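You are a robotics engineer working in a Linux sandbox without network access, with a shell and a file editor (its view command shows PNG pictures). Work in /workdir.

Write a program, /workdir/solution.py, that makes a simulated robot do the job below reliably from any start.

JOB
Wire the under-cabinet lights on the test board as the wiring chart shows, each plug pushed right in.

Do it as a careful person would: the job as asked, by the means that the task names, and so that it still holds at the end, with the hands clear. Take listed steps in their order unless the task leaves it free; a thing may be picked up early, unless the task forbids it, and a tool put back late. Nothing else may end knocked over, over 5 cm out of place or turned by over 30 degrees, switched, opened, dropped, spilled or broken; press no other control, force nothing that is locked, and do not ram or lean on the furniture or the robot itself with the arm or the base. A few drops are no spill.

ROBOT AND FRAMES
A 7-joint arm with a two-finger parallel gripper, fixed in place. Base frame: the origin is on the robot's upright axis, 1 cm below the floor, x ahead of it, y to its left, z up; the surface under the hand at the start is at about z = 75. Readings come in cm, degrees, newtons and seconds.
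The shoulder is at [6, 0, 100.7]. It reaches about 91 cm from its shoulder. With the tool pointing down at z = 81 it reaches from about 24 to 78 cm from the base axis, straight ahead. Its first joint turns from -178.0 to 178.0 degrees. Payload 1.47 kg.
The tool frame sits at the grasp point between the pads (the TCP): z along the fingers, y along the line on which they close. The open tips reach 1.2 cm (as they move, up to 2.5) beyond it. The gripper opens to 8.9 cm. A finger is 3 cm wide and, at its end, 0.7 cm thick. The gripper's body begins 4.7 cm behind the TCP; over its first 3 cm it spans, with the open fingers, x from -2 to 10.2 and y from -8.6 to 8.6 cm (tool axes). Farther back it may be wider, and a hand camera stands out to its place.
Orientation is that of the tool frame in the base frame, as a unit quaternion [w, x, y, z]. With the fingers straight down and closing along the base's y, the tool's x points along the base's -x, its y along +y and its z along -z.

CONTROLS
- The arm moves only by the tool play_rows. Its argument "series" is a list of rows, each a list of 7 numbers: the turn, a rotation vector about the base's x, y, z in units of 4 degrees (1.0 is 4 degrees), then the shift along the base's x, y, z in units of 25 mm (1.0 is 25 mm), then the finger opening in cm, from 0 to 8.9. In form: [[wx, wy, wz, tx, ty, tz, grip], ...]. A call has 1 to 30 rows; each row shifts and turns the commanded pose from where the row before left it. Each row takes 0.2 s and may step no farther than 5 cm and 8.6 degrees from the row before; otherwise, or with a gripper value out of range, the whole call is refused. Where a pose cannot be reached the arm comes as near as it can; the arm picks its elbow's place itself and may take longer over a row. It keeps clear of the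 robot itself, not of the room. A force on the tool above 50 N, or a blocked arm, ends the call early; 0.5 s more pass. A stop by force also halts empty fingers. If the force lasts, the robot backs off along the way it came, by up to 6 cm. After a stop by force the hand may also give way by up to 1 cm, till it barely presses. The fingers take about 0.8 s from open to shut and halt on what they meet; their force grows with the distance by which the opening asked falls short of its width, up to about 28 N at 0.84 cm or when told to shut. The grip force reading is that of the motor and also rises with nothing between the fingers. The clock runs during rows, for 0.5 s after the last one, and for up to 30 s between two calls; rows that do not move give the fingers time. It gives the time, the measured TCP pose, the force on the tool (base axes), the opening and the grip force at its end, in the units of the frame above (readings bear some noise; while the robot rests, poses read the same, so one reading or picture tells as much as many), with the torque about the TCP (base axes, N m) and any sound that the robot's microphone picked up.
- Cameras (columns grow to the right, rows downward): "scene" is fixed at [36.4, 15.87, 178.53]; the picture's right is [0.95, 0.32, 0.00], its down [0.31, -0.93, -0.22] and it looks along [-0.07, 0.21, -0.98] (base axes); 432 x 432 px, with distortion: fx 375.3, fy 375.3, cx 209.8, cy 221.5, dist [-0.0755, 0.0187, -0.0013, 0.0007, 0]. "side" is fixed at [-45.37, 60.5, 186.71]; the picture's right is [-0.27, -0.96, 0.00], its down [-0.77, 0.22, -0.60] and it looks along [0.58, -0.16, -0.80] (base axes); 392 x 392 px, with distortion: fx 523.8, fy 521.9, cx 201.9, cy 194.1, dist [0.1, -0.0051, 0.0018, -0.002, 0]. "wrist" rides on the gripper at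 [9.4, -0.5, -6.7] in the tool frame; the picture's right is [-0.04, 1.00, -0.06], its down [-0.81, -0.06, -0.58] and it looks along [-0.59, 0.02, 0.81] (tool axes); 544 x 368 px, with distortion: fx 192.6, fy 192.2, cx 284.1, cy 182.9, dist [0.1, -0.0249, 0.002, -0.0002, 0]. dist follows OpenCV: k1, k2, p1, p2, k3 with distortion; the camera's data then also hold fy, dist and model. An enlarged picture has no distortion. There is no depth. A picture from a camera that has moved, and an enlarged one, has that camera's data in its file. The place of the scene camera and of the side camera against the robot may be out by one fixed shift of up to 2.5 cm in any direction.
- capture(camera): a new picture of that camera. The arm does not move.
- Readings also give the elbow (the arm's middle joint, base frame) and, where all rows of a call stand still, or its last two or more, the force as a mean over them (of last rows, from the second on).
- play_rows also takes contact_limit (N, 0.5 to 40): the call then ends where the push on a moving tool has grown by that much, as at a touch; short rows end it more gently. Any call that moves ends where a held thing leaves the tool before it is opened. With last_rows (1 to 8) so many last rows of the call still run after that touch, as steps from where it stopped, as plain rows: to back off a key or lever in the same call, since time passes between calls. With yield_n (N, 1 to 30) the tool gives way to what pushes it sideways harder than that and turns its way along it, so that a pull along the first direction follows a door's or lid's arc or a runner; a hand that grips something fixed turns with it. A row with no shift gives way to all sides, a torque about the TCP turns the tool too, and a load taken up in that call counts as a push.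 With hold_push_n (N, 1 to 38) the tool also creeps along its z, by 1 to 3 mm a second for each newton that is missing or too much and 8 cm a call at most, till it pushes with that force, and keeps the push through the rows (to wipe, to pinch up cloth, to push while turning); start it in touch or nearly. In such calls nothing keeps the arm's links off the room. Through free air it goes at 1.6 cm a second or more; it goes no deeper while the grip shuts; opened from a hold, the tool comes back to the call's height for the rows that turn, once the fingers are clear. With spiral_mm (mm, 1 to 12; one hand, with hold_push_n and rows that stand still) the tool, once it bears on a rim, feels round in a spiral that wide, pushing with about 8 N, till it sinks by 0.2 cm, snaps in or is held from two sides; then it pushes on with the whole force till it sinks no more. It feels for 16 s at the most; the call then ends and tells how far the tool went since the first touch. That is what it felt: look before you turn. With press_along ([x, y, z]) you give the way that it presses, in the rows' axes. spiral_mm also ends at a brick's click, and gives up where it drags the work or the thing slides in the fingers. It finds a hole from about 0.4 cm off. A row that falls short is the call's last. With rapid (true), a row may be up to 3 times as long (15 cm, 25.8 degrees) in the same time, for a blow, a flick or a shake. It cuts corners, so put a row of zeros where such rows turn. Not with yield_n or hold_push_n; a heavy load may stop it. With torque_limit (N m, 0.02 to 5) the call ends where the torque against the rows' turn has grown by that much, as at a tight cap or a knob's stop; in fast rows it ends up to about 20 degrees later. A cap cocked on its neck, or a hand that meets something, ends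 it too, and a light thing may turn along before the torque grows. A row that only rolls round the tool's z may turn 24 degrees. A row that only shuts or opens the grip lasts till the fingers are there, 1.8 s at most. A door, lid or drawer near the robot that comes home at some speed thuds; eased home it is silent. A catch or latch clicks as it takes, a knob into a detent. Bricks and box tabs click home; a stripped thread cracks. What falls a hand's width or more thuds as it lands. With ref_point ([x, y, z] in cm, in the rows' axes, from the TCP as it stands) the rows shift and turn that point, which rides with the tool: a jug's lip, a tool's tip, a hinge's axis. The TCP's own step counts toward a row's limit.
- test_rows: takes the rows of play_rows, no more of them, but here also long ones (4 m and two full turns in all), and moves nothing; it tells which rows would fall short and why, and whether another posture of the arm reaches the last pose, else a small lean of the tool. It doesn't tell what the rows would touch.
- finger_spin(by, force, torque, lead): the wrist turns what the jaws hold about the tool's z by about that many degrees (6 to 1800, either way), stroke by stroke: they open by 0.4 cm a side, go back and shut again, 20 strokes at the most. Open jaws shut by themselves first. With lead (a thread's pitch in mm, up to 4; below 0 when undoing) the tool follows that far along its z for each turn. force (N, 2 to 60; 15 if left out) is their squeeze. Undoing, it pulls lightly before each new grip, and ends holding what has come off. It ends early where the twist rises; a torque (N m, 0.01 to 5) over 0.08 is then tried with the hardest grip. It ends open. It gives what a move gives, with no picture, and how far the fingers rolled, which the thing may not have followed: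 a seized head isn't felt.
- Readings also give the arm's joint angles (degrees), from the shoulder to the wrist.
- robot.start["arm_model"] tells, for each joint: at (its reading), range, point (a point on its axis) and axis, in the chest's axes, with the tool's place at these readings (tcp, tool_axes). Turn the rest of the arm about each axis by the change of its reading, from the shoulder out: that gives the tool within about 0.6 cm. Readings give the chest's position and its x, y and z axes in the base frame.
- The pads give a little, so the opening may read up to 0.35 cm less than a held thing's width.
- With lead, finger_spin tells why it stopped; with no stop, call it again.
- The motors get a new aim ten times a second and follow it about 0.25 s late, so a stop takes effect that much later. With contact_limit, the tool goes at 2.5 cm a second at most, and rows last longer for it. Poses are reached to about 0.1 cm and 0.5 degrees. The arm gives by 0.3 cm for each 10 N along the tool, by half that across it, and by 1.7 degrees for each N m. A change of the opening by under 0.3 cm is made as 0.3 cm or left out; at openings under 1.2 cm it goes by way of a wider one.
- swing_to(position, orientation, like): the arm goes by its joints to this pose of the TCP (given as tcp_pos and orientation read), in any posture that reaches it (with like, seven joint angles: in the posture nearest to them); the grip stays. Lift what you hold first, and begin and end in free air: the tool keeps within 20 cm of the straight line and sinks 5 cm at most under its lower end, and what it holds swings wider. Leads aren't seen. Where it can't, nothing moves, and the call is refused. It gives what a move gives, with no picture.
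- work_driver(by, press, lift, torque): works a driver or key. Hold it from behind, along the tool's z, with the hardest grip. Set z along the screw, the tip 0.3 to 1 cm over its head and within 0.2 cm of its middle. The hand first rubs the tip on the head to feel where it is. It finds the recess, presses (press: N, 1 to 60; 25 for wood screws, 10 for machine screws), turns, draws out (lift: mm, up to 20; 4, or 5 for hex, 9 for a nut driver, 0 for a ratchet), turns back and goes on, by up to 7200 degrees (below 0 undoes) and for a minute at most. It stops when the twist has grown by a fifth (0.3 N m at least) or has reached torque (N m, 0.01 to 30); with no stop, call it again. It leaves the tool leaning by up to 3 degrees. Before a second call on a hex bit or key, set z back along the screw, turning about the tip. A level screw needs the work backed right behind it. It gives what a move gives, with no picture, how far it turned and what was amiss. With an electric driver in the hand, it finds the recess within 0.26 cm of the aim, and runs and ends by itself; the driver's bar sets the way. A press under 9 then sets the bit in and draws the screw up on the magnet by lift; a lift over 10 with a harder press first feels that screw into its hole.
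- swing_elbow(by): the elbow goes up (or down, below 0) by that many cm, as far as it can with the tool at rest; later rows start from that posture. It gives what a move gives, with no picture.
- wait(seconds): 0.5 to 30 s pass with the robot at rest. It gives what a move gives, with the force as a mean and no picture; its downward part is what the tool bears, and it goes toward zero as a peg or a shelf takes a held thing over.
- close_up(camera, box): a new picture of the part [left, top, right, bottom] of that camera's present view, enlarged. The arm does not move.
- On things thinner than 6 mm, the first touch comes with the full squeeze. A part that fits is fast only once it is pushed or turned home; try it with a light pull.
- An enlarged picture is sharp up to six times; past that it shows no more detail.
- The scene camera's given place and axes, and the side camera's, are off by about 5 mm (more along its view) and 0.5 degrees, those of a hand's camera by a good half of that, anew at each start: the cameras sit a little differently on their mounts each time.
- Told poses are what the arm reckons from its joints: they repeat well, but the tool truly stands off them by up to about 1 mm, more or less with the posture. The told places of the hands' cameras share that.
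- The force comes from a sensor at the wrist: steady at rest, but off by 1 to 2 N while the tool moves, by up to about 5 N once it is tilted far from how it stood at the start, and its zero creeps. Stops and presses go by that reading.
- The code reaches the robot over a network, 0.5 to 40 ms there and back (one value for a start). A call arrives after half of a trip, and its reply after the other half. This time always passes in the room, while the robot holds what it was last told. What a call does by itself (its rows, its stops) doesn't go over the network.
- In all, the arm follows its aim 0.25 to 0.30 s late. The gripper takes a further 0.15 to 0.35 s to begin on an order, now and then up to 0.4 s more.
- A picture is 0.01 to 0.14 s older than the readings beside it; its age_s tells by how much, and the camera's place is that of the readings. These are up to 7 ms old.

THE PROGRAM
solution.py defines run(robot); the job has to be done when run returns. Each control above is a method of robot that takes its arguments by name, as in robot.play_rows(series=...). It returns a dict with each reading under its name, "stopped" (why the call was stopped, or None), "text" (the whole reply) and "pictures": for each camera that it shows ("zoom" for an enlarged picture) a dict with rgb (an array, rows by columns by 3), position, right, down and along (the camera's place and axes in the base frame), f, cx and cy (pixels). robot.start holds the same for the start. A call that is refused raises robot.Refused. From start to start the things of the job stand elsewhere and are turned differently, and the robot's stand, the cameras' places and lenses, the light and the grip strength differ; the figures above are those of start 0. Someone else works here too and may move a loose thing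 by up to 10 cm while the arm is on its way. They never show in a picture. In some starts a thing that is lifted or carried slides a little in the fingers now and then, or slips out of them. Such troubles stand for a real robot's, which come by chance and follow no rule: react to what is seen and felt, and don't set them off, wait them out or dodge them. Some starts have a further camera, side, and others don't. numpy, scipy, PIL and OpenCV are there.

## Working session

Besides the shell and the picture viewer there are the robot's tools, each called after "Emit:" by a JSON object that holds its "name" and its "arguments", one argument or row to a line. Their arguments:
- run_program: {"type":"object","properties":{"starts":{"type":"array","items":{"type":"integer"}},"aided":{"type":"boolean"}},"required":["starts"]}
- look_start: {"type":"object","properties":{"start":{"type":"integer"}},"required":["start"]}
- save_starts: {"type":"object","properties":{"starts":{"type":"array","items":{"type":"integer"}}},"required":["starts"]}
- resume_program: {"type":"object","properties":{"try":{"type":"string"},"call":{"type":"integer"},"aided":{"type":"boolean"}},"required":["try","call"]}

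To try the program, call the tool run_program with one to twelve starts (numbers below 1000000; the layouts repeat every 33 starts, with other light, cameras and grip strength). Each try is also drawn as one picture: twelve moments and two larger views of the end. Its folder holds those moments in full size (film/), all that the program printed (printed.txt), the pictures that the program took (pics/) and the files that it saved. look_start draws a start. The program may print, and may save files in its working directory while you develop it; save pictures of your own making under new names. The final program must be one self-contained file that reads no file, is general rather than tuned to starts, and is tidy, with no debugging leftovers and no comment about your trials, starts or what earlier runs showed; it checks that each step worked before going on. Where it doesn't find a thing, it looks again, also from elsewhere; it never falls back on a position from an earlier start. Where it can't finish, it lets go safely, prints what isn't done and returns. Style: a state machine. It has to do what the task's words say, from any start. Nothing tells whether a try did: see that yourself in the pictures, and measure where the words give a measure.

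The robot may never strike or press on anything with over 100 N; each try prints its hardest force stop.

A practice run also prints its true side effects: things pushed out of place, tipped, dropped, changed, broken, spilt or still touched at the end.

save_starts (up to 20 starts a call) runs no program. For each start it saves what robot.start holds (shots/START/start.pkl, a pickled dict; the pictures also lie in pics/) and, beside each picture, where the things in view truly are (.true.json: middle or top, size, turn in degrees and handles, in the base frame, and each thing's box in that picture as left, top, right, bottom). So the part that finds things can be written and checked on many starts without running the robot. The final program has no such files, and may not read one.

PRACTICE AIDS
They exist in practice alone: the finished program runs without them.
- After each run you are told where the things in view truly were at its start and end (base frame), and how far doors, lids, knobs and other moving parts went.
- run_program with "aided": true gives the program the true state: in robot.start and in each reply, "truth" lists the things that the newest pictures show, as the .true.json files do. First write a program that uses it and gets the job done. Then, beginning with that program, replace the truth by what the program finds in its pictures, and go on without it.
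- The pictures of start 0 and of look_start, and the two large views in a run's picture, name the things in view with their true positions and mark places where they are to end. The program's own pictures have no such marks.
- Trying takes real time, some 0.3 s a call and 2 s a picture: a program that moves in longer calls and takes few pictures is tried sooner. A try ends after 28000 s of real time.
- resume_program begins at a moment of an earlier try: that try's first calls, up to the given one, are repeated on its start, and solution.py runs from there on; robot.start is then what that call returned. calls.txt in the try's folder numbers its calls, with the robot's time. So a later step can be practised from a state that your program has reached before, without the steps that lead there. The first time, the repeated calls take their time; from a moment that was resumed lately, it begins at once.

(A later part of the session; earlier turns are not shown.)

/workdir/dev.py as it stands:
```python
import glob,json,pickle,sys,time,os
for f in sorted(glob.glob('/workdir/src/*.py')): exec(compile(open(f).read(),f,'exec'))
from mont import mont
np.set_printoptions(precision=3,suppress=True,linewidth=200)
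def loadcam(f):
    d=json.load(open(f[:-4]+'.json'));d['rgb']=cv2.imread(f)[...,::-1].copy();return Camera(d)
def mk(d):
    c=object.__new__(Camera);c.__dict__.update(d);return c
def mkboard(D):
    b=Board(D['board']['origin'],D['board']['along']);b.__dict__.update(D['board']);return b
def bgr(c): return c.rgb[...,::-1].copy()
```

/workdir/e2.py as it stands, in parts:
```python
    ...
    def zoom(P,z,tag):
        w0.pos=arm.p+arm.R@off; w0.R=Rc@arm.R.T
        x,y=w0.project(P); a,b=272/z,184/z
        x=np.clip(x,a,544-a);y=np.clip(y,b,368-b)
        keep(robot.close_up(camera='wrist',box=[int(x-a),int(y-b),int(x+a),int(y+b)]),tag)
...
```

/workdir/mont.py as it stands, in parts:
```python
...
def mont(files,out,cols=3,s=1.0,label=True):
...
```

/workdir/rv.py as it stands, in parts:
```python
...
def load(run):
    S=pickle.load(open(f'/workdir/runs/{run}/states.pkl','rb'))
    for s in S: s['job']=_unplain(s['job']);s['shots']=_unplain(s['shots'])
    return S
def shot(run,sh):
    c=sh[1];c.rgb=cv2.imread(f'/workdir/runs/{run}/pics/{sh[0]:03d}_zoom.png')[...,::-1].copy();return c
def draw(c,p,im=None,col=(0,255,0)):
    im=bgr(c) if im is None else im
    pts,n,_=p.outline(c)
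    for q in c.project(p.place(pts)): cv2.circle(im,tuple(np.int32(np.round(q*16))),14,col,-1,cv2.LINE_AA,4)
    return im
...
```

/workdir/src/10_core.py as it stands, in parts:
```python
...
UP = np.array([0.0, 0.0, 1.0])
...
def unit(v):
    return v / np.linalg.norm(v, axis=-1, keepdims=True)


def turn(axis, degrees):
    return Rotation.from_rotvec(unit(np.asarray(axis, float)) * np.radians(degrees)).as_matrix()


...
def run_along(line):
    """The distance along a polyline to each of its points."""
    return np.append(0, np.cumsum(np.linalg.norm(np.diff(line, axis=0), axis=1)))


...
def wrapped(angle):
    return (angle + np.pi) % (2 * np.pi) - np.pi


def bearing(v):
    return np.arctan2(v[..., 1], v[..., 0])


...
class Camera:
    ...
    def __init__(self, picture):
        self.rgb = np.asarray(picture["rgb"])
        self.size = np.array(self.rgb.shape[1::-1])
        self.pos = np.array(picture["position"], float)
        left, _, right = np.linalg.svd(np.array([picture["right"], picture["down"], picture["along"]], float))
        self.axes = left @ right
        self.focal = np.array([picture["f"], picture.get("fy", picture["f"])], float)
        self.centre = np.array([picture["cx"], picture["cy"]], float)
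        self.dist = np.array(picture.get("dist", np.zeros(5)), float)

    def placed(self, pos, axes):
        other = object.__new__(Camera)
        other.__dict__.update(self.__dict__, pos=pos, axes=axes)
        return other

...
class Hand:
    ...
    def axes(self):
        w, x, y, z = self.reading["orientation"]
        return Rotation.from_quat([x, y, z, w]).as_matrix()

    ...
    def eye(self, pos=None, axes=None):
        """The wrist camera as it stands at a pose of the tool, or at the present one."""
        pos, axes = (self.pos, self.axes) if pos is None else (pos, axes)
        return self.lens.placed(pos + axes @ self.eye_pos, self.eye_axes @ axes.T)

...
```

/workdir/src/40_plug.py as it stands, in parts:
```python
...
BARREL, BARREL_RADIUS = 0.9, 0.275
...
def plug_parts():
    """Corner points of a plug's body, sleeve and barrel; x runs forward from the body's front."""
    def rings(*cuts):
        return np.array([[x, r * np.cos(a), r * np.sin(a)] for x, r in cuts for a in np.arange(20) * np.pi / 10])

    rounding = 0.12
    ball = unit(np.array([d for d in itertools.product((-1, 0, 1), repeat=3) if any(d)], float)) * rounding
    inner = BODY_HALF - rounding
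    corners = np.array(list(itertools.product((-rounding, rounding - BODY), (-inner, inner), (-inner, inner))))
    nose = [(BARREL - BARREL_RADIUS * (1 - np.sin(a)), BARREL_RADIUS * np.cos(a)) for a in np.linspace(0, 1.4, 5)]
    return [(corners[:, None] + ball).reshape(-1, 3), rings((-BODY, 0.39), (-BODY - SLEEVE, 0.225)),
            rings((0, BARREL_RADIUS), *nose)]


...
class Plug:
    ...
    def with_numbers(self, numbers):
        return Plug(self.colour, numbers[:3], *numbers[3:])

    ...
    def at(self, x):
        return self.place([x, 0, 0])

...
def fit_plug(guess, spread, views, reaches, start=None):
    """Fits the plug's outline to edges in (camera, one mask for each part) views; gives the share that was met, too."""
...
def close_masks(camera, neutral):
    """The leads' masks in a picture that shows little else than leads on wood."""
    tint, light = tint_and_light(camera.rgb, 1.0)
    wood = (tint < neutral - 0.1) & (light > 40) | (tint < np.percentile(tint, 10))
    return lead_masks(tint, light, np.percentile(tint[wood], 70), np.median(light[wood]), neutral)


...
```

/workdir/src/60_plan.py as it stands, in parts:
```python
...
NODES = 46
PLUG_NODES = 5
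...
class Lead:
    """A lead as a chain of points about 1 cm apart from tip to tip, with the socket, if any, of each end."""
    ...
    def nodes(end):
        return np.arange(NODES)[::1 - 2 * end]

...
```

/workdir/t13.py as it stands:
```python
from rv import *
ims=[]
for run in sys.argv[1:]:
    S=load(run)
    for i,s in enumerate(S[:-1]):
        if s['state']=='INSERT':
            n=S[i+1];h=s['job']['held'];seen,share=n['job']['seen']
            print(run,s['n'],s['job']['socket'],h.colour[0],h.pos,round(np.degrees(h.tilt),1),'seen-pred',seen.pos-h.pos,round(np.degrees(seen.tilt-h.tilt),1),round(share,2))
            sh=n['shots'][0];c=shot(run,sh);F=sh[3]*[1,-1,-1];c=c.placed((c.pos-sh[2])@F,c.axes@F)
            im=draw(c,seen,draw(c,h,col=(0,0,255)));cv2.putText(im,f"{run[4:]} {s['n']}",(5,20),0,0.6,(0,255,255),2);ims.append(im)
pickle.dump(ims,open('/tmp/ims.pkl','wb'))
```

View /workdir/v/a.png

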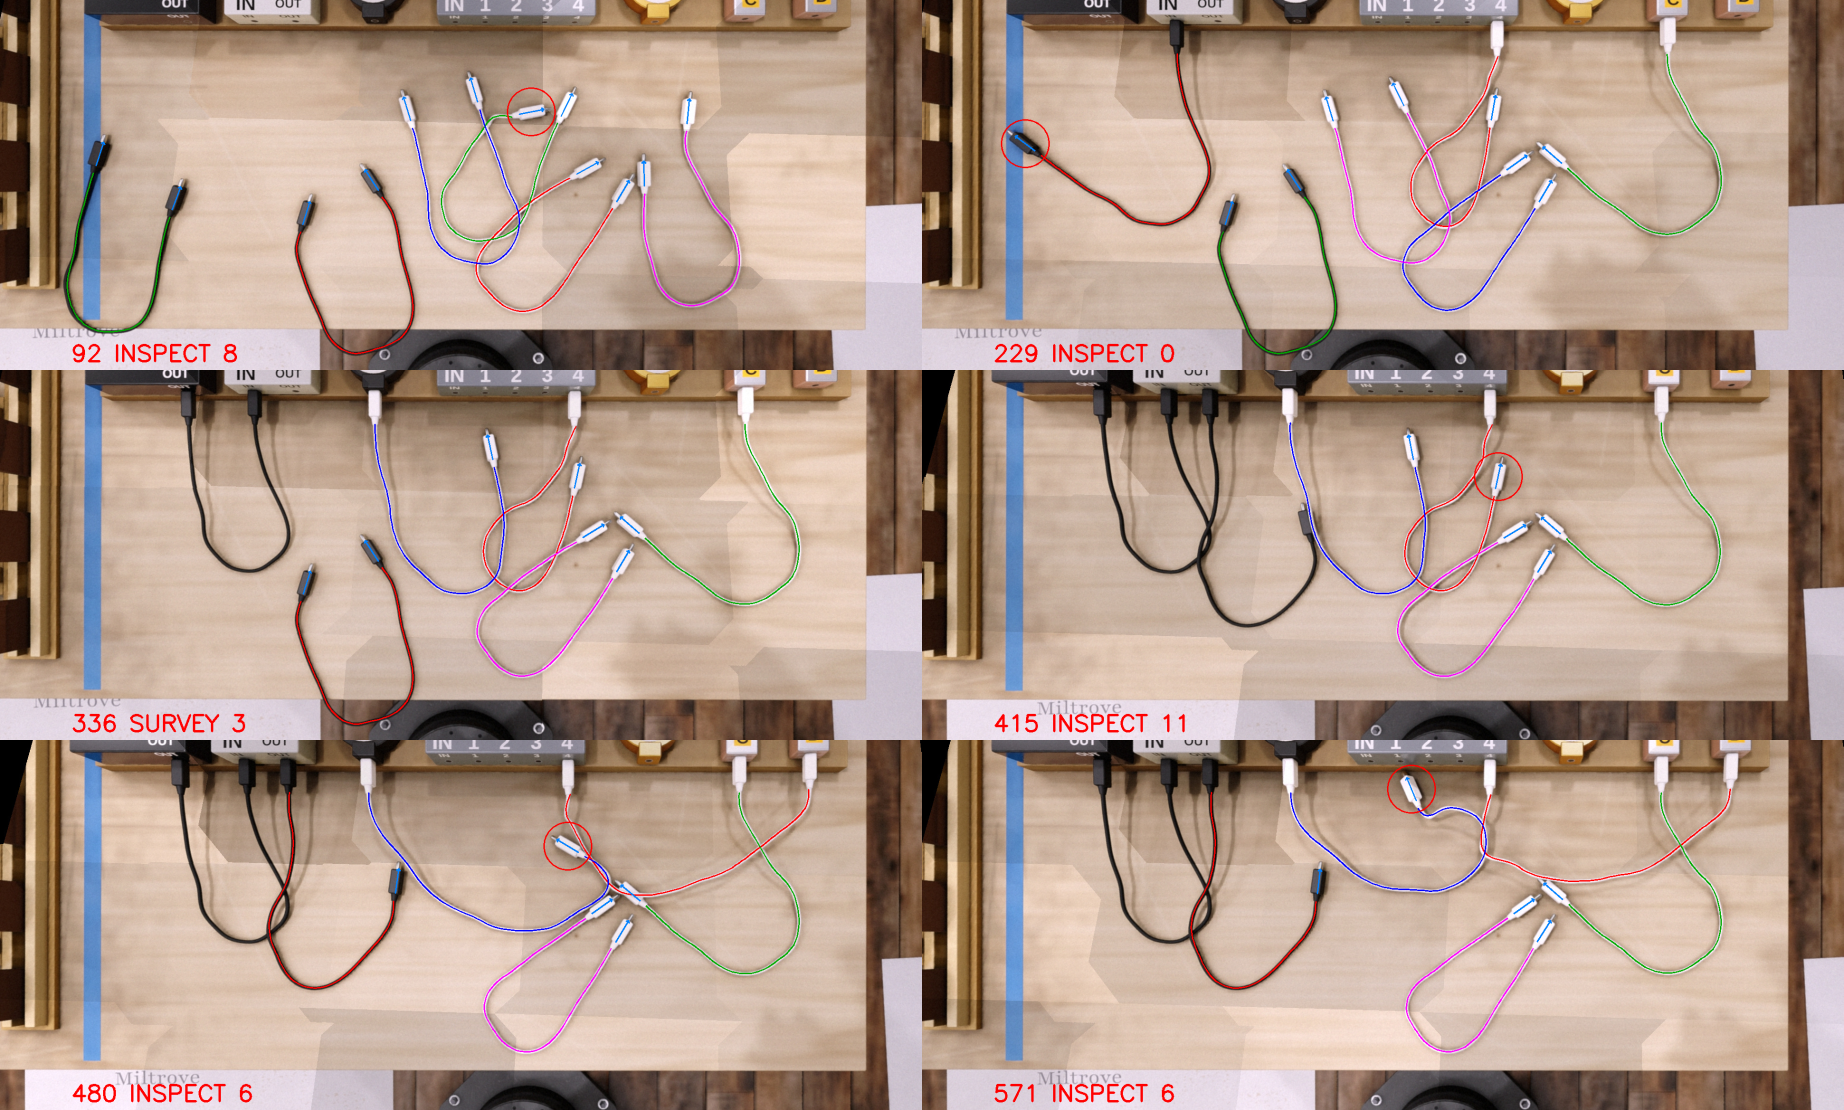

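```bash
cd /workdir && ls runs/013_start33/pics | head -8; ls runs/013_start33/pics | tail -3; ls runs/013_start33/pics/*.png | wc -l; grep -c close_up runs/013_start33/calls.txt; sed -n 100,110p runs/013_start33/calls.txt | cut -c1-150; du -sh runs/013_start33; df -h /workdir | tail -1
```

```text
000_scene.json
000_scene.png
000_side.json
000_side.png
000_wrist.json
000_wrist.png
005_zoom.json
005_zoom.png
838_zoom.png
839_zoom.json
839_zoom.png
398
395
100 102.0 s play_rows
101 104.4 s play_rows
102 105.8 s play_rows
103 108.1 s play_rows
104 111.5 s play_rows
105 112.2 s play_rows
106 112.2 s close_up
107 113.8 s play_rows
108 115.0 s play_rows
109 115.9 s play_rows
110 116.9 s play_rows
140M	runs/013_start33
/dev/vda        252G  3.0G   79G   4% /
```

```bash
cd /workdir && ls runs/013_start33/pics/*zoom.png | sed 's/.*\///;s/_zoom.png//' | sort -n | head -75 | tr '\n' ' '; echo; grep close_up runs/013_start33/calls.txt | cut -d' ' -f1 | head -75 | tr '\n' ' '
python3 - <<'E'
s=open('/workdir/rv.py').read()
s=s.replace('''    c=sh[1];c.rgb=cv2.imread(f'/workdir/runs/{run}/pics/{sh[0]:03d}_zoom.png')[...,::-1].copy();return c''','''    c=sh[1];c.rgb=cv2.imread(picmap(run)[sh[0]])[...,::-1].copy();return c
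@functools.lru_cache(None)
def picmap(run):
    fs=sorted(glob.glob(f'/workdir/runs/{run}/pics/*zoom.png'),key=lambda f:int(f.split('/')[-1].split('_')[0]))
    ns=[int(l.split()[0]) for l in open(f'/workdir/runs/{run}/calls.txt') if 'close_up' in l]
    return dict(zip(ns[::-1],fs[::-1]))''')
open('/workdir/rv.py','w').write(s)
E
python3 t13.py 013_start33 013_start17; python3 -c "
import pickle;from mont import mont
ims=pickle.load(open('/tmp/ims.pkl','rb'));print(ims[0].shape);mont([ims[i] for i in (0,2,6,7,8,12)],'v/b.png',3,0.7)"
```

```text
005 008 009 010 012 013 014 017 018 020 022 025 026 029 030 032 034 035 036 039 040 041 043 045 048 050 053 055 056 057 058 061 063 064 065 066 067 068 069 070 071 072 073 074 075 076 077 090 091 092 093 094 095 096 097 098 099 100 101 102 103 104 107 109 121 147 148 149 150 151 152 153 154 155 156 
4 6 7 8 10 11 12 14 15 17 19 21 22 24 25 27 29 30 31 33 34 35 37 39 41 43 45 47 48 49 50 52 54 55 56 57 58 59 60 61 62 63 64 65 66 67 68 78 79 80 81 82 83 84 85 86 87 88 89 90 91 92 94 96 106 128 129 130 131 132 133 134 135 136 137 013_start33 104 8 w [ 1.733  0.    -2.326] -5.8 seen-pred [-0.144 -0.014 -0.   ] 0.6 0.26
013_start33 154 10 w [ 1.729  0.    -2.168] -0.2 seen-pred [-0.06  -0.012 -0.022] 1.0 0.25
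013_start33 197 1 b [ 1.746 -0.    -2.214] 0.1 seen-pred [-0.068 -0.049 -0.025] 1.5 0.32
013_start33 241 0 b [ 1.774  0.    -2.217] -0.7 seen-pred [-0.11  -0.016 -0.013] 1.2 0.32
013_start33 299 3 w [ 1.747 -0.    -2.033] -0.1 seen-pred [-0.096 -0.038 -0.015] 1.5 0.24
013_start33 367 2 b [ 1.735  0.    -2.315] -0.8 seen-pred [-0.106 -0.031 -0.018] 1.2 0.33
013_start33 428 11 w [ 1.728 -0.    -2.014] -0.3 seen-pred [-0.034 -0.05  -0.028] 1.4 0.25
013_start33 492 6 w [ 1.694  0.    -2.32 ] -8.5 seen-pred [ 0.131 -0.032 -0.03 ] 0.5 0.2
013_start33 583 6 w [ 1.779  0.    -2.381] -7.1 seen-pred [ 0.052 -0.08  -0.03 ] 1.3 0.25
013_start33 650 5 w [ 1.708  0.    -2.116] -1.5 seen-pred [-0.094 -0.014 -0.021] 1.5 0.29
013_start33 710 9 w [ 1.796  0.    -2.162] -0.2 seen-pred [-0.077 -0.031 -0.022] 1.2 0.3
013_start17 107 6 w [ 1.685  0.    -2.157] -1.4 seen-pred [ 0.021  0.034 -0.011] 0.2 0.3
013_start17 157 10 w [ 1.749  0.    -2.066] -0.3 seen-pred [ 0.067  0.003 -0.038] 0.1 0.37
013_start17 199 3 w [ 1.792 -0.    -2.142] 0.1 seen-pred [ 0.118  0.012 -0.036] -0.1 0.38
013_start17 241 11 w [ 1.739  0.    -2.252] -1.2 seen-pred [ 0.004  0.043 -0.012] -0.3 0.47
013_start17 283 4 b [ 1.729 -0.    -2.366] -8.1 seen-pred [0.021 0.008 0.004] -1.2 0.36
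013_start17 325 2 b [ 1.761  0.    -2.158] -0.5 seen-pred [-0.056  0.033  0.026] -1.3 0.33
013_start17 418 5 w [ 1.762 -0.    -2.136] -0.6 seen-pred [-0.019  0.003  0.002] -0.4 0.4
013_start17 460 7 w [ 1.699 -0.    -2.059] -0.6 seen-pred [ 0.105  0.046 -0.037] 0.1 0.41
013_start17 505 8 w [ 1.773  0.    -2.074] 0.0 seen-pred [ 0.049  0.062 -0.023] -0.0 0.44
013_start17 549 9 w [ 1.694 -0.    -2.152] -1.6 seen-pred [-0.033  0.048 -0.017] 0.2 0.47
(371, 544, 3)
```

View /workdir/v/b.png

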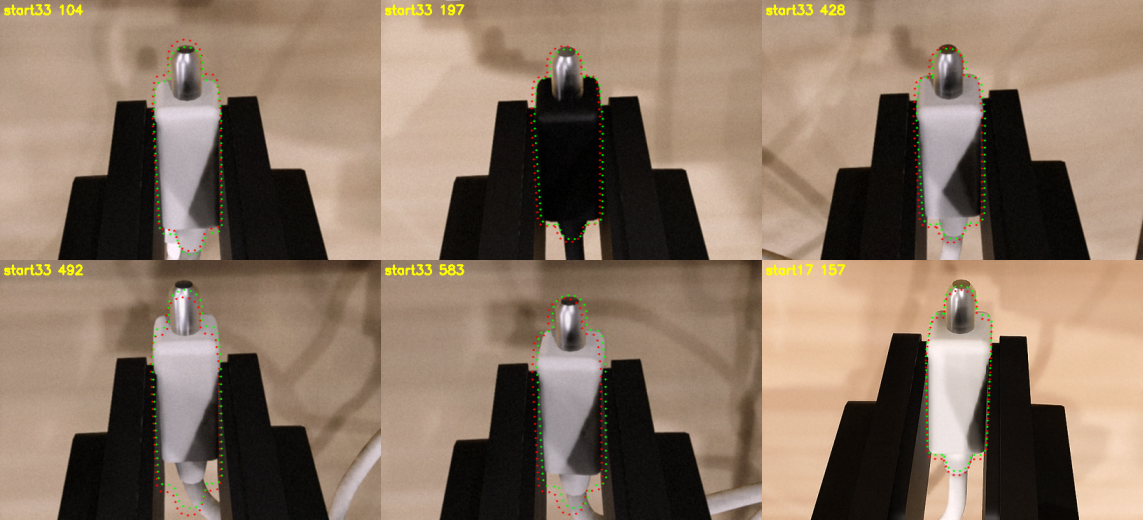

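```bash
cd /workdir && python3 - <<'E'
import re
s=open('src/40_plug.py').read()
s=s.replace('''    nose = [(BARREL - BARREL_RADIUS * (1 - np.sin(a)), BARREL_RADIUS * np.cos(a)) for a in np.linspace(0, 1.4, 5)]
''','')
s=s.replace("rings((0, BARREL_RADIUS), *nose)]","rings((0, BARREL_RADIUS), (BARREL - 0.28, BARREL_RADIUS), (BARREL, 0.16))]")
open('src/40_plug.py','w').write(s)
E
cat > t13.py <<'E'
from rv import *
ims=[]
def fit_held(h,c,neutral):
    masks=close_masks(c,neutral);both=np.minimum(sum(masks.values()),1)
    views=[(c,[masks[h.colour]]*2+[both])]
    fits=[fit_plug(h,[0.3,0.1,0.3,0.01,0.1,0.01,0.005],views,[0.25,0.18,0.12,0.08,0.08],h.with_numbers(h.numbers+[d,0,-d,0,0,0,0])) for d in (0,-0.3,0.3,0.6)]
    return max(fits,key=lambda f:f[1]-0.05*np.linalg.norm(f[0].pos-h.pos))
for run in sys.argv[1:]:
    S=load(run)
    for i,s in enumerate(S[:-1]):
        if s['state']=='INSERT':
            n=S[i+1];h=s['job']['held']
            sh=n['shots'][0];c=shot(run,sh);F=sh[3]*[1,-1,-1];c=c.placed((c.pos-sh[2])@F,c.axes@F)
            seen,share=fit_held(h,c,s['job']['neutral'])
            if not ims: print([t for t in sh[4] if 'plug' in t['name']][0])
            tr=[(np.array(t.get('middle',t.get('position')))-sh[2])@F-h.at(-0.825) for t in sh[4] if 'plug' in t['name']];tr=min(tr,key=np.linalg.norm)
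            print(run[9:],s['n'],h.colour[0],'tip',np.round(seen.at(BARREL)-h.at(BARREL),2),'mid',np.round(seen.at(-.825)-h.at(-.825),2),'true',np.round(tr,2),round(np.degrees(seen.tilt-h.tilt),1),round(share,2))
            im=draw(c,seen);cv2.putText(im,f"{run[4:]} {s['n']}",(150,20),0,0.6,(0,255,255),2);ims.append(im[:,140:400])
pickle.dump(ims,open('/tmp/ims.pkl','wb'))
E
python3 t13.py 013_start33 013_start17 && python3 -c "
import pickle;from mont import mont
ims=pickle.load(open('/tmp/ims.pkl','rb'));print(ims[0].shape);mont([ims[i] for i in (0,2,7,8,12,15)],'v/b.png',6,1)"
```

```text
{'name': 'black lead plug', 'centre': [7.2, 66.1, 75.5], 'size': [1.1, 1.1, 4.2], 'yaw': -57.0, 'tilt': 90, 'foot_top_z': [75.0, 76.1]}Traceback (most recent call last):
  File "/workdir/t13.py", line 16, in <module>
    tr=[(np.array(t.get('middle',t.get('position')))-sh[2])@F-h.at(-0.825) for t in sh[4] if 'plug' in t['name']];tr=min(tr,key=np.linalg.norm)
         ~~~~~~~~~~~~~~~~~~~~~~~~~~~~~~~~~~~~~~~~~~~^~~~~~
TypeError: unsupported operand type(s) for -: 'NoneType' and 'float'
```

```bash
cd /workdir && sed -i "s/t.get('middle',t.get('position'))/t['centre']/; s/-0.825/-1.215/; s/-\.825/-1.215/g; /if not ims: print/d" t13.py && python3 t13.py 013_start33 013_start17 && python3 -c "
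import pickle;from mont import mont
ims=pickle.load(open('/tmp/ims.pkl','rb'));mont([ims[i] for i in (0,2,7,8,12,15)],'v/b.png',6,1)"
```

```text
33 104 w tip [-0.28 -0.04 -0.08] mid [-0.28 -0.05 -0.16] true [-0.01 -0.06  0.06] 2.3 0.52
33 154 w tip [-0.24 -0.02 -0.1 ] mid [-0.23 -0.03 -0.22] true [ 1.81 16.94 -1.87] 3.0 0.5
33 197 b tip [-0.16 -0.06 -0.08] mid [-0.16 -0.06 -0.16] true [0.01 0.01 0.05] 2.2 0.31
33 241 b tip [-0.21 -0.   -0.07] mid [-0.21 -0.01 -0.15] true [ 0.12 -0.01  0.14] 2.0 0.37
33 299 w tip [-0.29 -0.06 -0.21] mid [-0.28 -0.06 -0.29] true [-0.04 -0.04 -0.06] 2.2 0.5
33 367 b tip [-0.2  -0.03 -0.07] mid [-0.2  -0.03 -0.15] true [0.11 0.01 0.15] 2.0 0.32
33 428 w tip [-0.22 -0.06 -0.26] mid [-0.22 -0.07 -0.29] true [ 0.05 -0.02 -0.1 ] 0.6 0.55
33 492 w tip [ 0.08 -0.04 -0.26] mid [ 0.06 -0.05 -0.46] true [ 0.45 -0.03 -0.17] 5.1 0.59
33 583 w tip [-0.13 -0.1  -0.09] mid [-0.14 -0.1  -0.28] true [ 0.05 -0.04 -0.17] 5.1 0.54
33 650 w tip [-0.27 -0.03 -0.12] mid [-0.26 -0.03 -0.23] true [-0.03 -0.05 -0.02] 2.8 0.59
33 710 w tip [-0.24 -0.04 -0.17] mid [-0.23 -0.05 -0.24] true [-0.01 -0.04 -0.07] 1.9 0.51
17 107 w tip [-0.02  0.03 -0.01] mid [-0.02  0.03 -0.04] true [ 0.09 -0.07  0.07] 0.7 0.55
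17 157 w tip [-0.12  0.01 -0.16] mid [-0.12  0.   -0.19] true [-0.07 -0.04 -0.16] 0.6 0.55
17 199 w tip [ 0.01  0.   -0.23] mid [ 0.01 -0.   -0.17] true [-0.   -0.07 -0.13] -1.5 0.59
17 241 w tip [-0.07  0.04 -0.04] mid [-0.07  0.04 -0.05] true [ 1.88  7.11 -1.16] 0.4 0.59
17 283 b tip [-0.03  0.01  0.03] mid [-0.03  0.01  0.02] true [ 0.   -0.11  0.1 ] 0.4 0.35
17 325 b tip [-0.05  0.03  0.04] mid [-0.05  0.03  0.07] true [ 0.01 -0.07  0.18] -0.9 0.29
17 418 w tip [-0.05 -0.   -0.01] mid [-0.05 -0.01 -0.01] true [-0.02 -0.1   0.05] -0.0 0.63
17 460 w tip [-0.    0.04 -0.17] mid [-0.    0.04 -0.16] true [-0.01 -0.   -0.16] -0.2 0.64
17 505 w tip [-0.04  0.06 -0.15] mid [-0.04  0.05 -0.11] true [ 1.92  2.91 -1.72] -0.9 0.65
17 549 w tip [-0.08  0.04  0.02] mid [-0.08  0.04 -0.04] true [ 0.04 -0.06  0.08] 1.5 0.51
```

View /workdir/v/b.png

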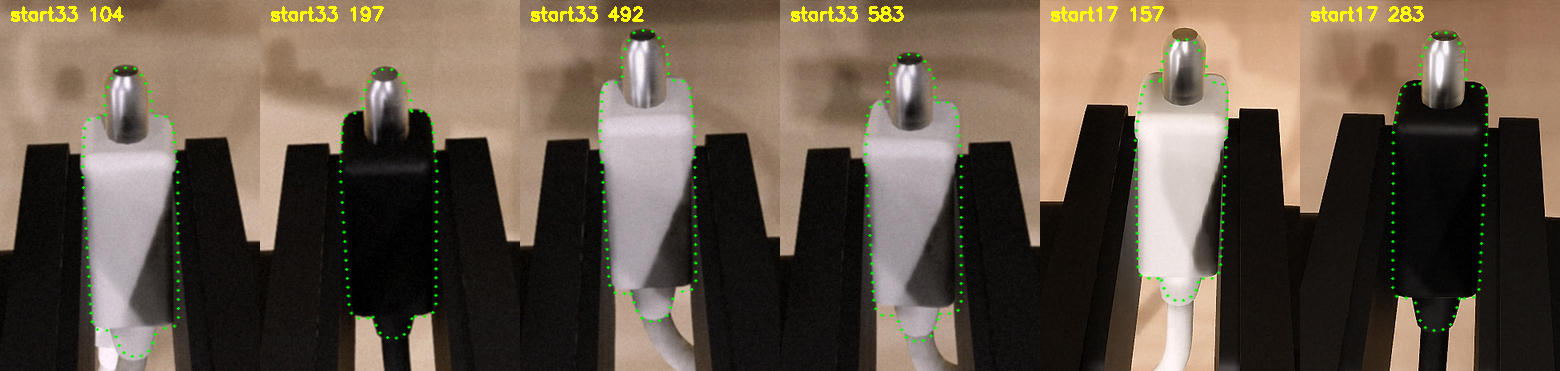

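```bash
cd /workdir && cat > ins.py <<'E'
import re,sys,numpy as np
def traces(run):
    out=[];cur=None
    for l in open(f'/workdir/runs/{run}/log.txt'):
        m=re.match(r'(\d+) (\w+) socket (\w+)',l)
        if m:
            cur=None
            if m[2] in('INSERT','PRESS_HOME','UNPLUG'): cur=[];out.append((m[1],m[2][0],m[3],cur))
        elif cur is not None and ' F ' in l:
            a=re.findall(r'\[([^\]]*)\]',l);p=np.array(a[0].split(),float);f=np.array(a[1].split(),float)
            cur.append((p,f,'snap' in l))
    return out
if __name__=='__main__':
  for run in sys.argv[2:]:
    for n,k,s,T in traces(run):
        if sys.argv[1]=='all' or n in sys.argv[1].split(','):
            print(run[9:],n,k,s,' '.join(f"{-p[1]:.2f}/{-f[1]:.0f}{'*' if sn else ''}" if abs(f[1])>1.2 or sn else '.' for p,f,sn in T[2:]))
E
python3 ins.py all 013_start33 013_start17
```

```text
33 104 I 8 . . 2.85/6 2.82/13 . . . . 2.84/3 2.68/8 2.57/11 2.46/17 2.04/13* 2.02/21 . . .
33 154 I 10 . . 2.39/2 2.38/12 2.35/18 1.89/11 1.59/12* 1.57/19 . . .
33 197 I 1 . 2.53/1 2.34/5 2.29/8 2.11/12 2.02/17 1.63/15* 1.62/22 . . .
33 241 I 0 . . 2.46/4 2.33/9 2.21/13 2.10/17 1.72/15* 1.67/19 1.71/2 . .
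33 299 I 3 . . 2.43/2 2.42/8 2.39/17 . . . . 2.36/3 2.22/8 2.16/11 1.99/15 1.90/18 1.50/16* . . .
33 367 I 2 . . 2.42/3 2.29/7 2.15/11 1.95/12 1.69/14* 1.67/21 . . .
33 428 I 11 . . 2.16/4 2.14/11 . . . . 2.18/3 1.99/8 1.85/12 1.77/15 1.43/14* 1.33/18 1.36/3 . .
33 492 I 6 . 3.35/8 3.34/12 . . . 3.18/3 3.04/7 2.97/11 . . . 3.35/6 3.34/12 . . . 3.38/7 3.36/12 . . . 3.38/7 3.37/13 . . . 3.22/2 3.04/6 2.89/10 . . . 3.36/4 3.35/10 .
33 583 I 6 . . 3.07/5 3.06/14 . . . . 2.88/4 2.73/7 2.62/10 2.44/14 2.19/13* 2.16/19 . . .
33 650 I 5 . . 2.56/3 2.42/6 2.26/11 1.99/10 1.81/12* 1.79/18 1.83/3 . .
33 710 I 9 . . 2.75/5 2.73/11 . . . . 2.72/3 2.55/8 2.40/12 2.32/16 1.96/14* 1.85/19 1.89/3 . .
17 107 I 6 . 2.73/1 2.54/3 2.50/10 . . . . 2.67/3 2.50/7 2.37/12 2.28/17 2.17/21 1.78/20* 1.83/2 . .
17 157 I 10 . . 2.47/4 2.38/8 2.22/11 2.10/16 1.79/13* 1.73/19 1.76/3 . .
17 199 I 3 . . 2.55/4 2.40/7 2.30/11 2.02/12 1.81/14* 1.80/20 1.85/2 . .
17 241 I 11 . 2.67/3 2.50/3 2.40/7 2.27/13 2.20/16 1.91/17 1.72/19* . . .
17 283 I 4 . . 2.89/2 2.73/7 2.57/13 2.51/16 2.22/16 2.08/20* 2.12/2 . .
17 325 I 2 . . 2.55/2 2.32/5 2.19/9 1.92/11 1.70/11* 1.70/18 1.71/4 . .
17 418 I 5 . . 2.59/2 2.47/6 2.29/11 2.19/15 1.82/14* 1.81/20 . . .
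17 460 I 7 . . . 2.36/4 2.20/9 1.91/9* 1.76/12 1.75/20 . . .
17 505 I 8 . . 2.63/3 2.41/8 2.32/12 2.21/16 1.80/12* 1.79/19 . . .
17 549 I 9 . . 2.56/2 2.41/7 2.27/10 2.03/12 1.86/16* 1.79/23 1.84/3 1.88/4 .
```

```bash
cd /workdir && cat > t14.py <<'E'
from rv import *
def samples(runs):
    D=[]
    for run in runs:
        S=load(run)
        for i,s in enumerate(S[:-6]):
            if s['state']=='INSPECT' and [x['state'] for x in S[i+1:i+6]]==['PICK_UP','CARRY','INSERT','SURVEY','CHOOSE']:
                j=s['job'];k=S[i+6]['job'];index,end=j['move'];lead=j['leads'][index];so=j['socket']
                new=[l for l in k['leads'] if so in l.sockets]
                if not new: continue
                line=new[0].line if new[0].sockets[end]==so else new[0].line[::-1]
                b=j['board'];sp=run_along(lead.line)[-1]/(NODES-1)
                goal=(b.sockets[so]+np.outer(BARREL-sp*np.arange(PLUG_NODES),b.inward))[:,:2]
                D.append((lead,end,goal,line,run,s['n'],b))
    return D
def dragged(self,held,goal,stiffness,memory,pd,lift):
        steps=16
        line, spacing = self.line, run_along(self.line)[-1] / (NODES - 1)
        pinned = np.concatenate([held] + [self.nodes(end)[:PLUG_NODES] for end in (0, 1) if self.sockets[end] is not None])
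        first, second = (np.diff(np.eye(NODES), n, axis=0) for n in (1, 2))
        W=second.T * np.where(self.radii[1:-1] > 0.3, 100, 1) * stiffness
        bending = W @ second
        def normals(l): return unit(l[2:]-l[:-2])@[[0,1],[-1,0]]
        rest=memory*(second@line*normals(line)).sum(1,keepdims=True)*(self.radii[1:-1,None]<0.3)
        start, end = line[held].mean(0), goal.mean(0)
        spin = np.degrees(wrapped(bearing(goal[0] - goal[-1]) - bearing(line[held[0]] - line[held[-1]])))
        speed = np.full(NODES, 0.1)
        weight=np.where(self.radii > 0.3, pd, 1.0)*np.where(abs(np.arange(NODES)[:,None]-pinned).min(1)<lift,0.05,1)
        for share in np.minimum(np.arange(1, steps + 3) / steps, 1):
            drag, wish = weight / (speed + 0.02), np.zeros((NODES, 2))
            drag[pinned] = 1e6
            wish[held] = start + share * (end - start) + (self.line[held] - start) @ turn(UP, share * spin)[:2, :2].T - line[held]
            sides = first @ line
            pull = (first[:, :, None] * unit(sides)[:, None]).reshape(NODES - 1, -1)
            shift = np.linalg.solve(np.kron(np.diag(drag) + bending, np.eye(2)) + 3e3 * pull.T @ pull,
                                    (drag[:, None] * wish - bending @ line+W@(rest*normals(line))).ravel()
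                                    + 3e3 * pull.T @ (spacing - np.linalg.norm(sides, axis=1))).reshape(-1, 2)
            line, speed = line + shift, np.linalg.norm(shift, axis=1)
        return line
if __name__=='__main__':
  D=samples(sys.argv[1:]);print(len(D));R=[]
  for P in itertools.product((12,50,150,500),(0,0.5,1),(1,2,4),(0,8)):
    e=[];a=[]
    for lead,end,goal,line,*_ in D:
        l=dragged(lead,Lead.nodes(end)[:5],goal,*P);d=np.linalg.norm(l-line,axis=1);a.append(d.mean())
        if lead.sockets[1-end] is None: e.append(d[Lead.nodes(1-end)[2]])
    R.append((np.mean(a),np.mean(e),np.median(e),P))
  print(np.round(R[4][:3],2),R[4][3])
  for r in sorted(R)[:10]: print(np.round(r[:3],2),r[3])
E
OMP_NUM_THREADS=1 python3 t14.py 013_start17 013_start18 013_start33
```

```text
31
[2.76 1.46 0.77] (12, 0, 4, 0)
[1.24 1.6  0.99] (500, 1, 2, 8)
[1.25 1.46 1.01] (500, 1, 4, 8)
[1.26 1.6  1.  ] (500, 1, 2, 0)
[1.27 1.46 1.01] (500, 1, 4, 0)
[1.3  2.12 1.69] (500, 1, 1, 8)
[1.32 2.13 1.7 ] (500, 1, 1, 0)
[1.47 1.49 0.91] (500, 0.5, 4, 8)
[1.47 1.7  1.69] (500, 0.5, 2, 8)
[1.49 1.49 0.9 ] (500, 0.5, 4, 0)
[1.5  1.69 1.69] (500, 0.5, 2, 0)
```

```bash
cd /workdir && sed -i 's/itertools.product((12,50,150,500),(0,0.5,1),(1,2,4),(0,8))/itertools.product((300,600,1200,2500),(0.5,0.75,1),(2,4,7),(8,))/; s/3e3/3e4/g; s/= 1e6/= 1e8/' t14.py && OMP_NUM_THREADS=1 python3 t14.py 013_start17 013_start18 013_start33; grep -A12 'PULL_FREE' runs/013_start17/log.txt | sed -n '28,56p' | cut -c1-100
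```

```text
31
[1.58 1.43 0.67] (300, 0.75, 4, 8)
[1.02 1.33 0.93] (1200, 1, 7, 8)
[1.05 1.5  1.23] (1200, 1, 4, 8)
[1.07 1.44 1.19] (1200, 0.75, 7, 8)
[1.09 1.68 1.29] (1200, 0.75, 4, 8)
[1.14 1.48 1.2 ] (600, 1, 4, 8)
[1.16 1.69 1.41] (600, 1, 2, 8)
[1.16 1.44 0.83] (600, 1, 7, 8)
[1.18 1.65 1.06] (2500, 0.75, 7, 8)
[1.18 1.46 0.98] (2500, 1, 7, 8)
[1.18 2.05 1.55] (1200, 1, 2, 8)
--
581 PULL_FREE socket 1 t 632.6
    582 645.4 [-26.39 -19.05   9.43] F [-0.   0.3  0.5] g 1.48 0.1
    583 647.1 [-26.44 -19.09   7.3 ] F [ 0.1 -0.1  0.5] g 1.48 0.0
    584 649.0 [-26.48 -19.09   4.07] F [0.1 0.1 0.8] g 1.48 0.1
    585 650.0 [-26.38 -19.13   3.84] F [-0.1  0.2  1. ] g 1.48 0.0
    586 652.3 [-26.44 -19.19   2.62] F [-0.1 -0.   0.5] g 1.48 0.1
    587 653.6 [-26.44 -19.19   2.62] F [-0.2  0.   0.6] g 0.21 28.0
    588 654.4 [-26.53 -19.2    3.06] F [-0.1 -0.2  0.5] g 0.21 28.3
    589 658.9 [-19.26 -26.18   3.06] F [0.3 0.1 1.2] g 0.21 27.2
    590 659.8 [-19.23 -26.16   3.06] F [0. 0. 1.] g 0.21 27.4
    591 661.1 [-19.23 -26.17   3.06] F [0.1 0.1 0.9] g 1.27 0.0
    592 662.5 [-19.24 -26.21   9.55] F [-0.2  0.   0.3] g 1.27 0.0
592 SURVEY socket 1 t 662.5
--
608 PULL_FREE socket 1 t 665.7
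    609 679.0 [-24.03 -23.04   9.4 ] F [-0.2  0.3  1. ] g 1.61 0.0
    610 680.0 [-24.08 -23.16   7.31] F [-0.   0.1  0.8] g 1.61 0.0
    611 682.7 [-24.02 -23.12   4.01] F [0.1 0.1 0.6] g 1.61 0.0
    612 683.6 [-24.09 -23.23   3.89] F [-0.1  0.1  0.9] g 1.61 0.1
    613 685.9 [-24.09 -23.14   2.54] F [-0.1 -0.1  0.8] g 1.61 0.0
    614 687.2 [-24.09 -23.16   2.54] F [-0.1 -0.1  0.7] g 0.36 27.8
    615 688.0 [-24.07 -23.2    2.9 ] F [-0.   0.1  0.6] g 0.36 27.7
    616 692.7 [-31.94 -29.3    2.91] F [0.1 0.2 0.4] g 0.36 27.6
    617 693.6 [-31.96 -29.33   2.91] F [0.1 0.2 0.4] g 0.36 28.3
    618 695.0 [-31.96 -29.33   2.92] F [0.1 0.2 0.5] g 1.35 0.1
    619 696.3 [-31.93 -29.35   9.51] F [-0.2 -0.1  0.6] g 1.35 0.0
619 SURVEY socket 1 t 696.3
--
```

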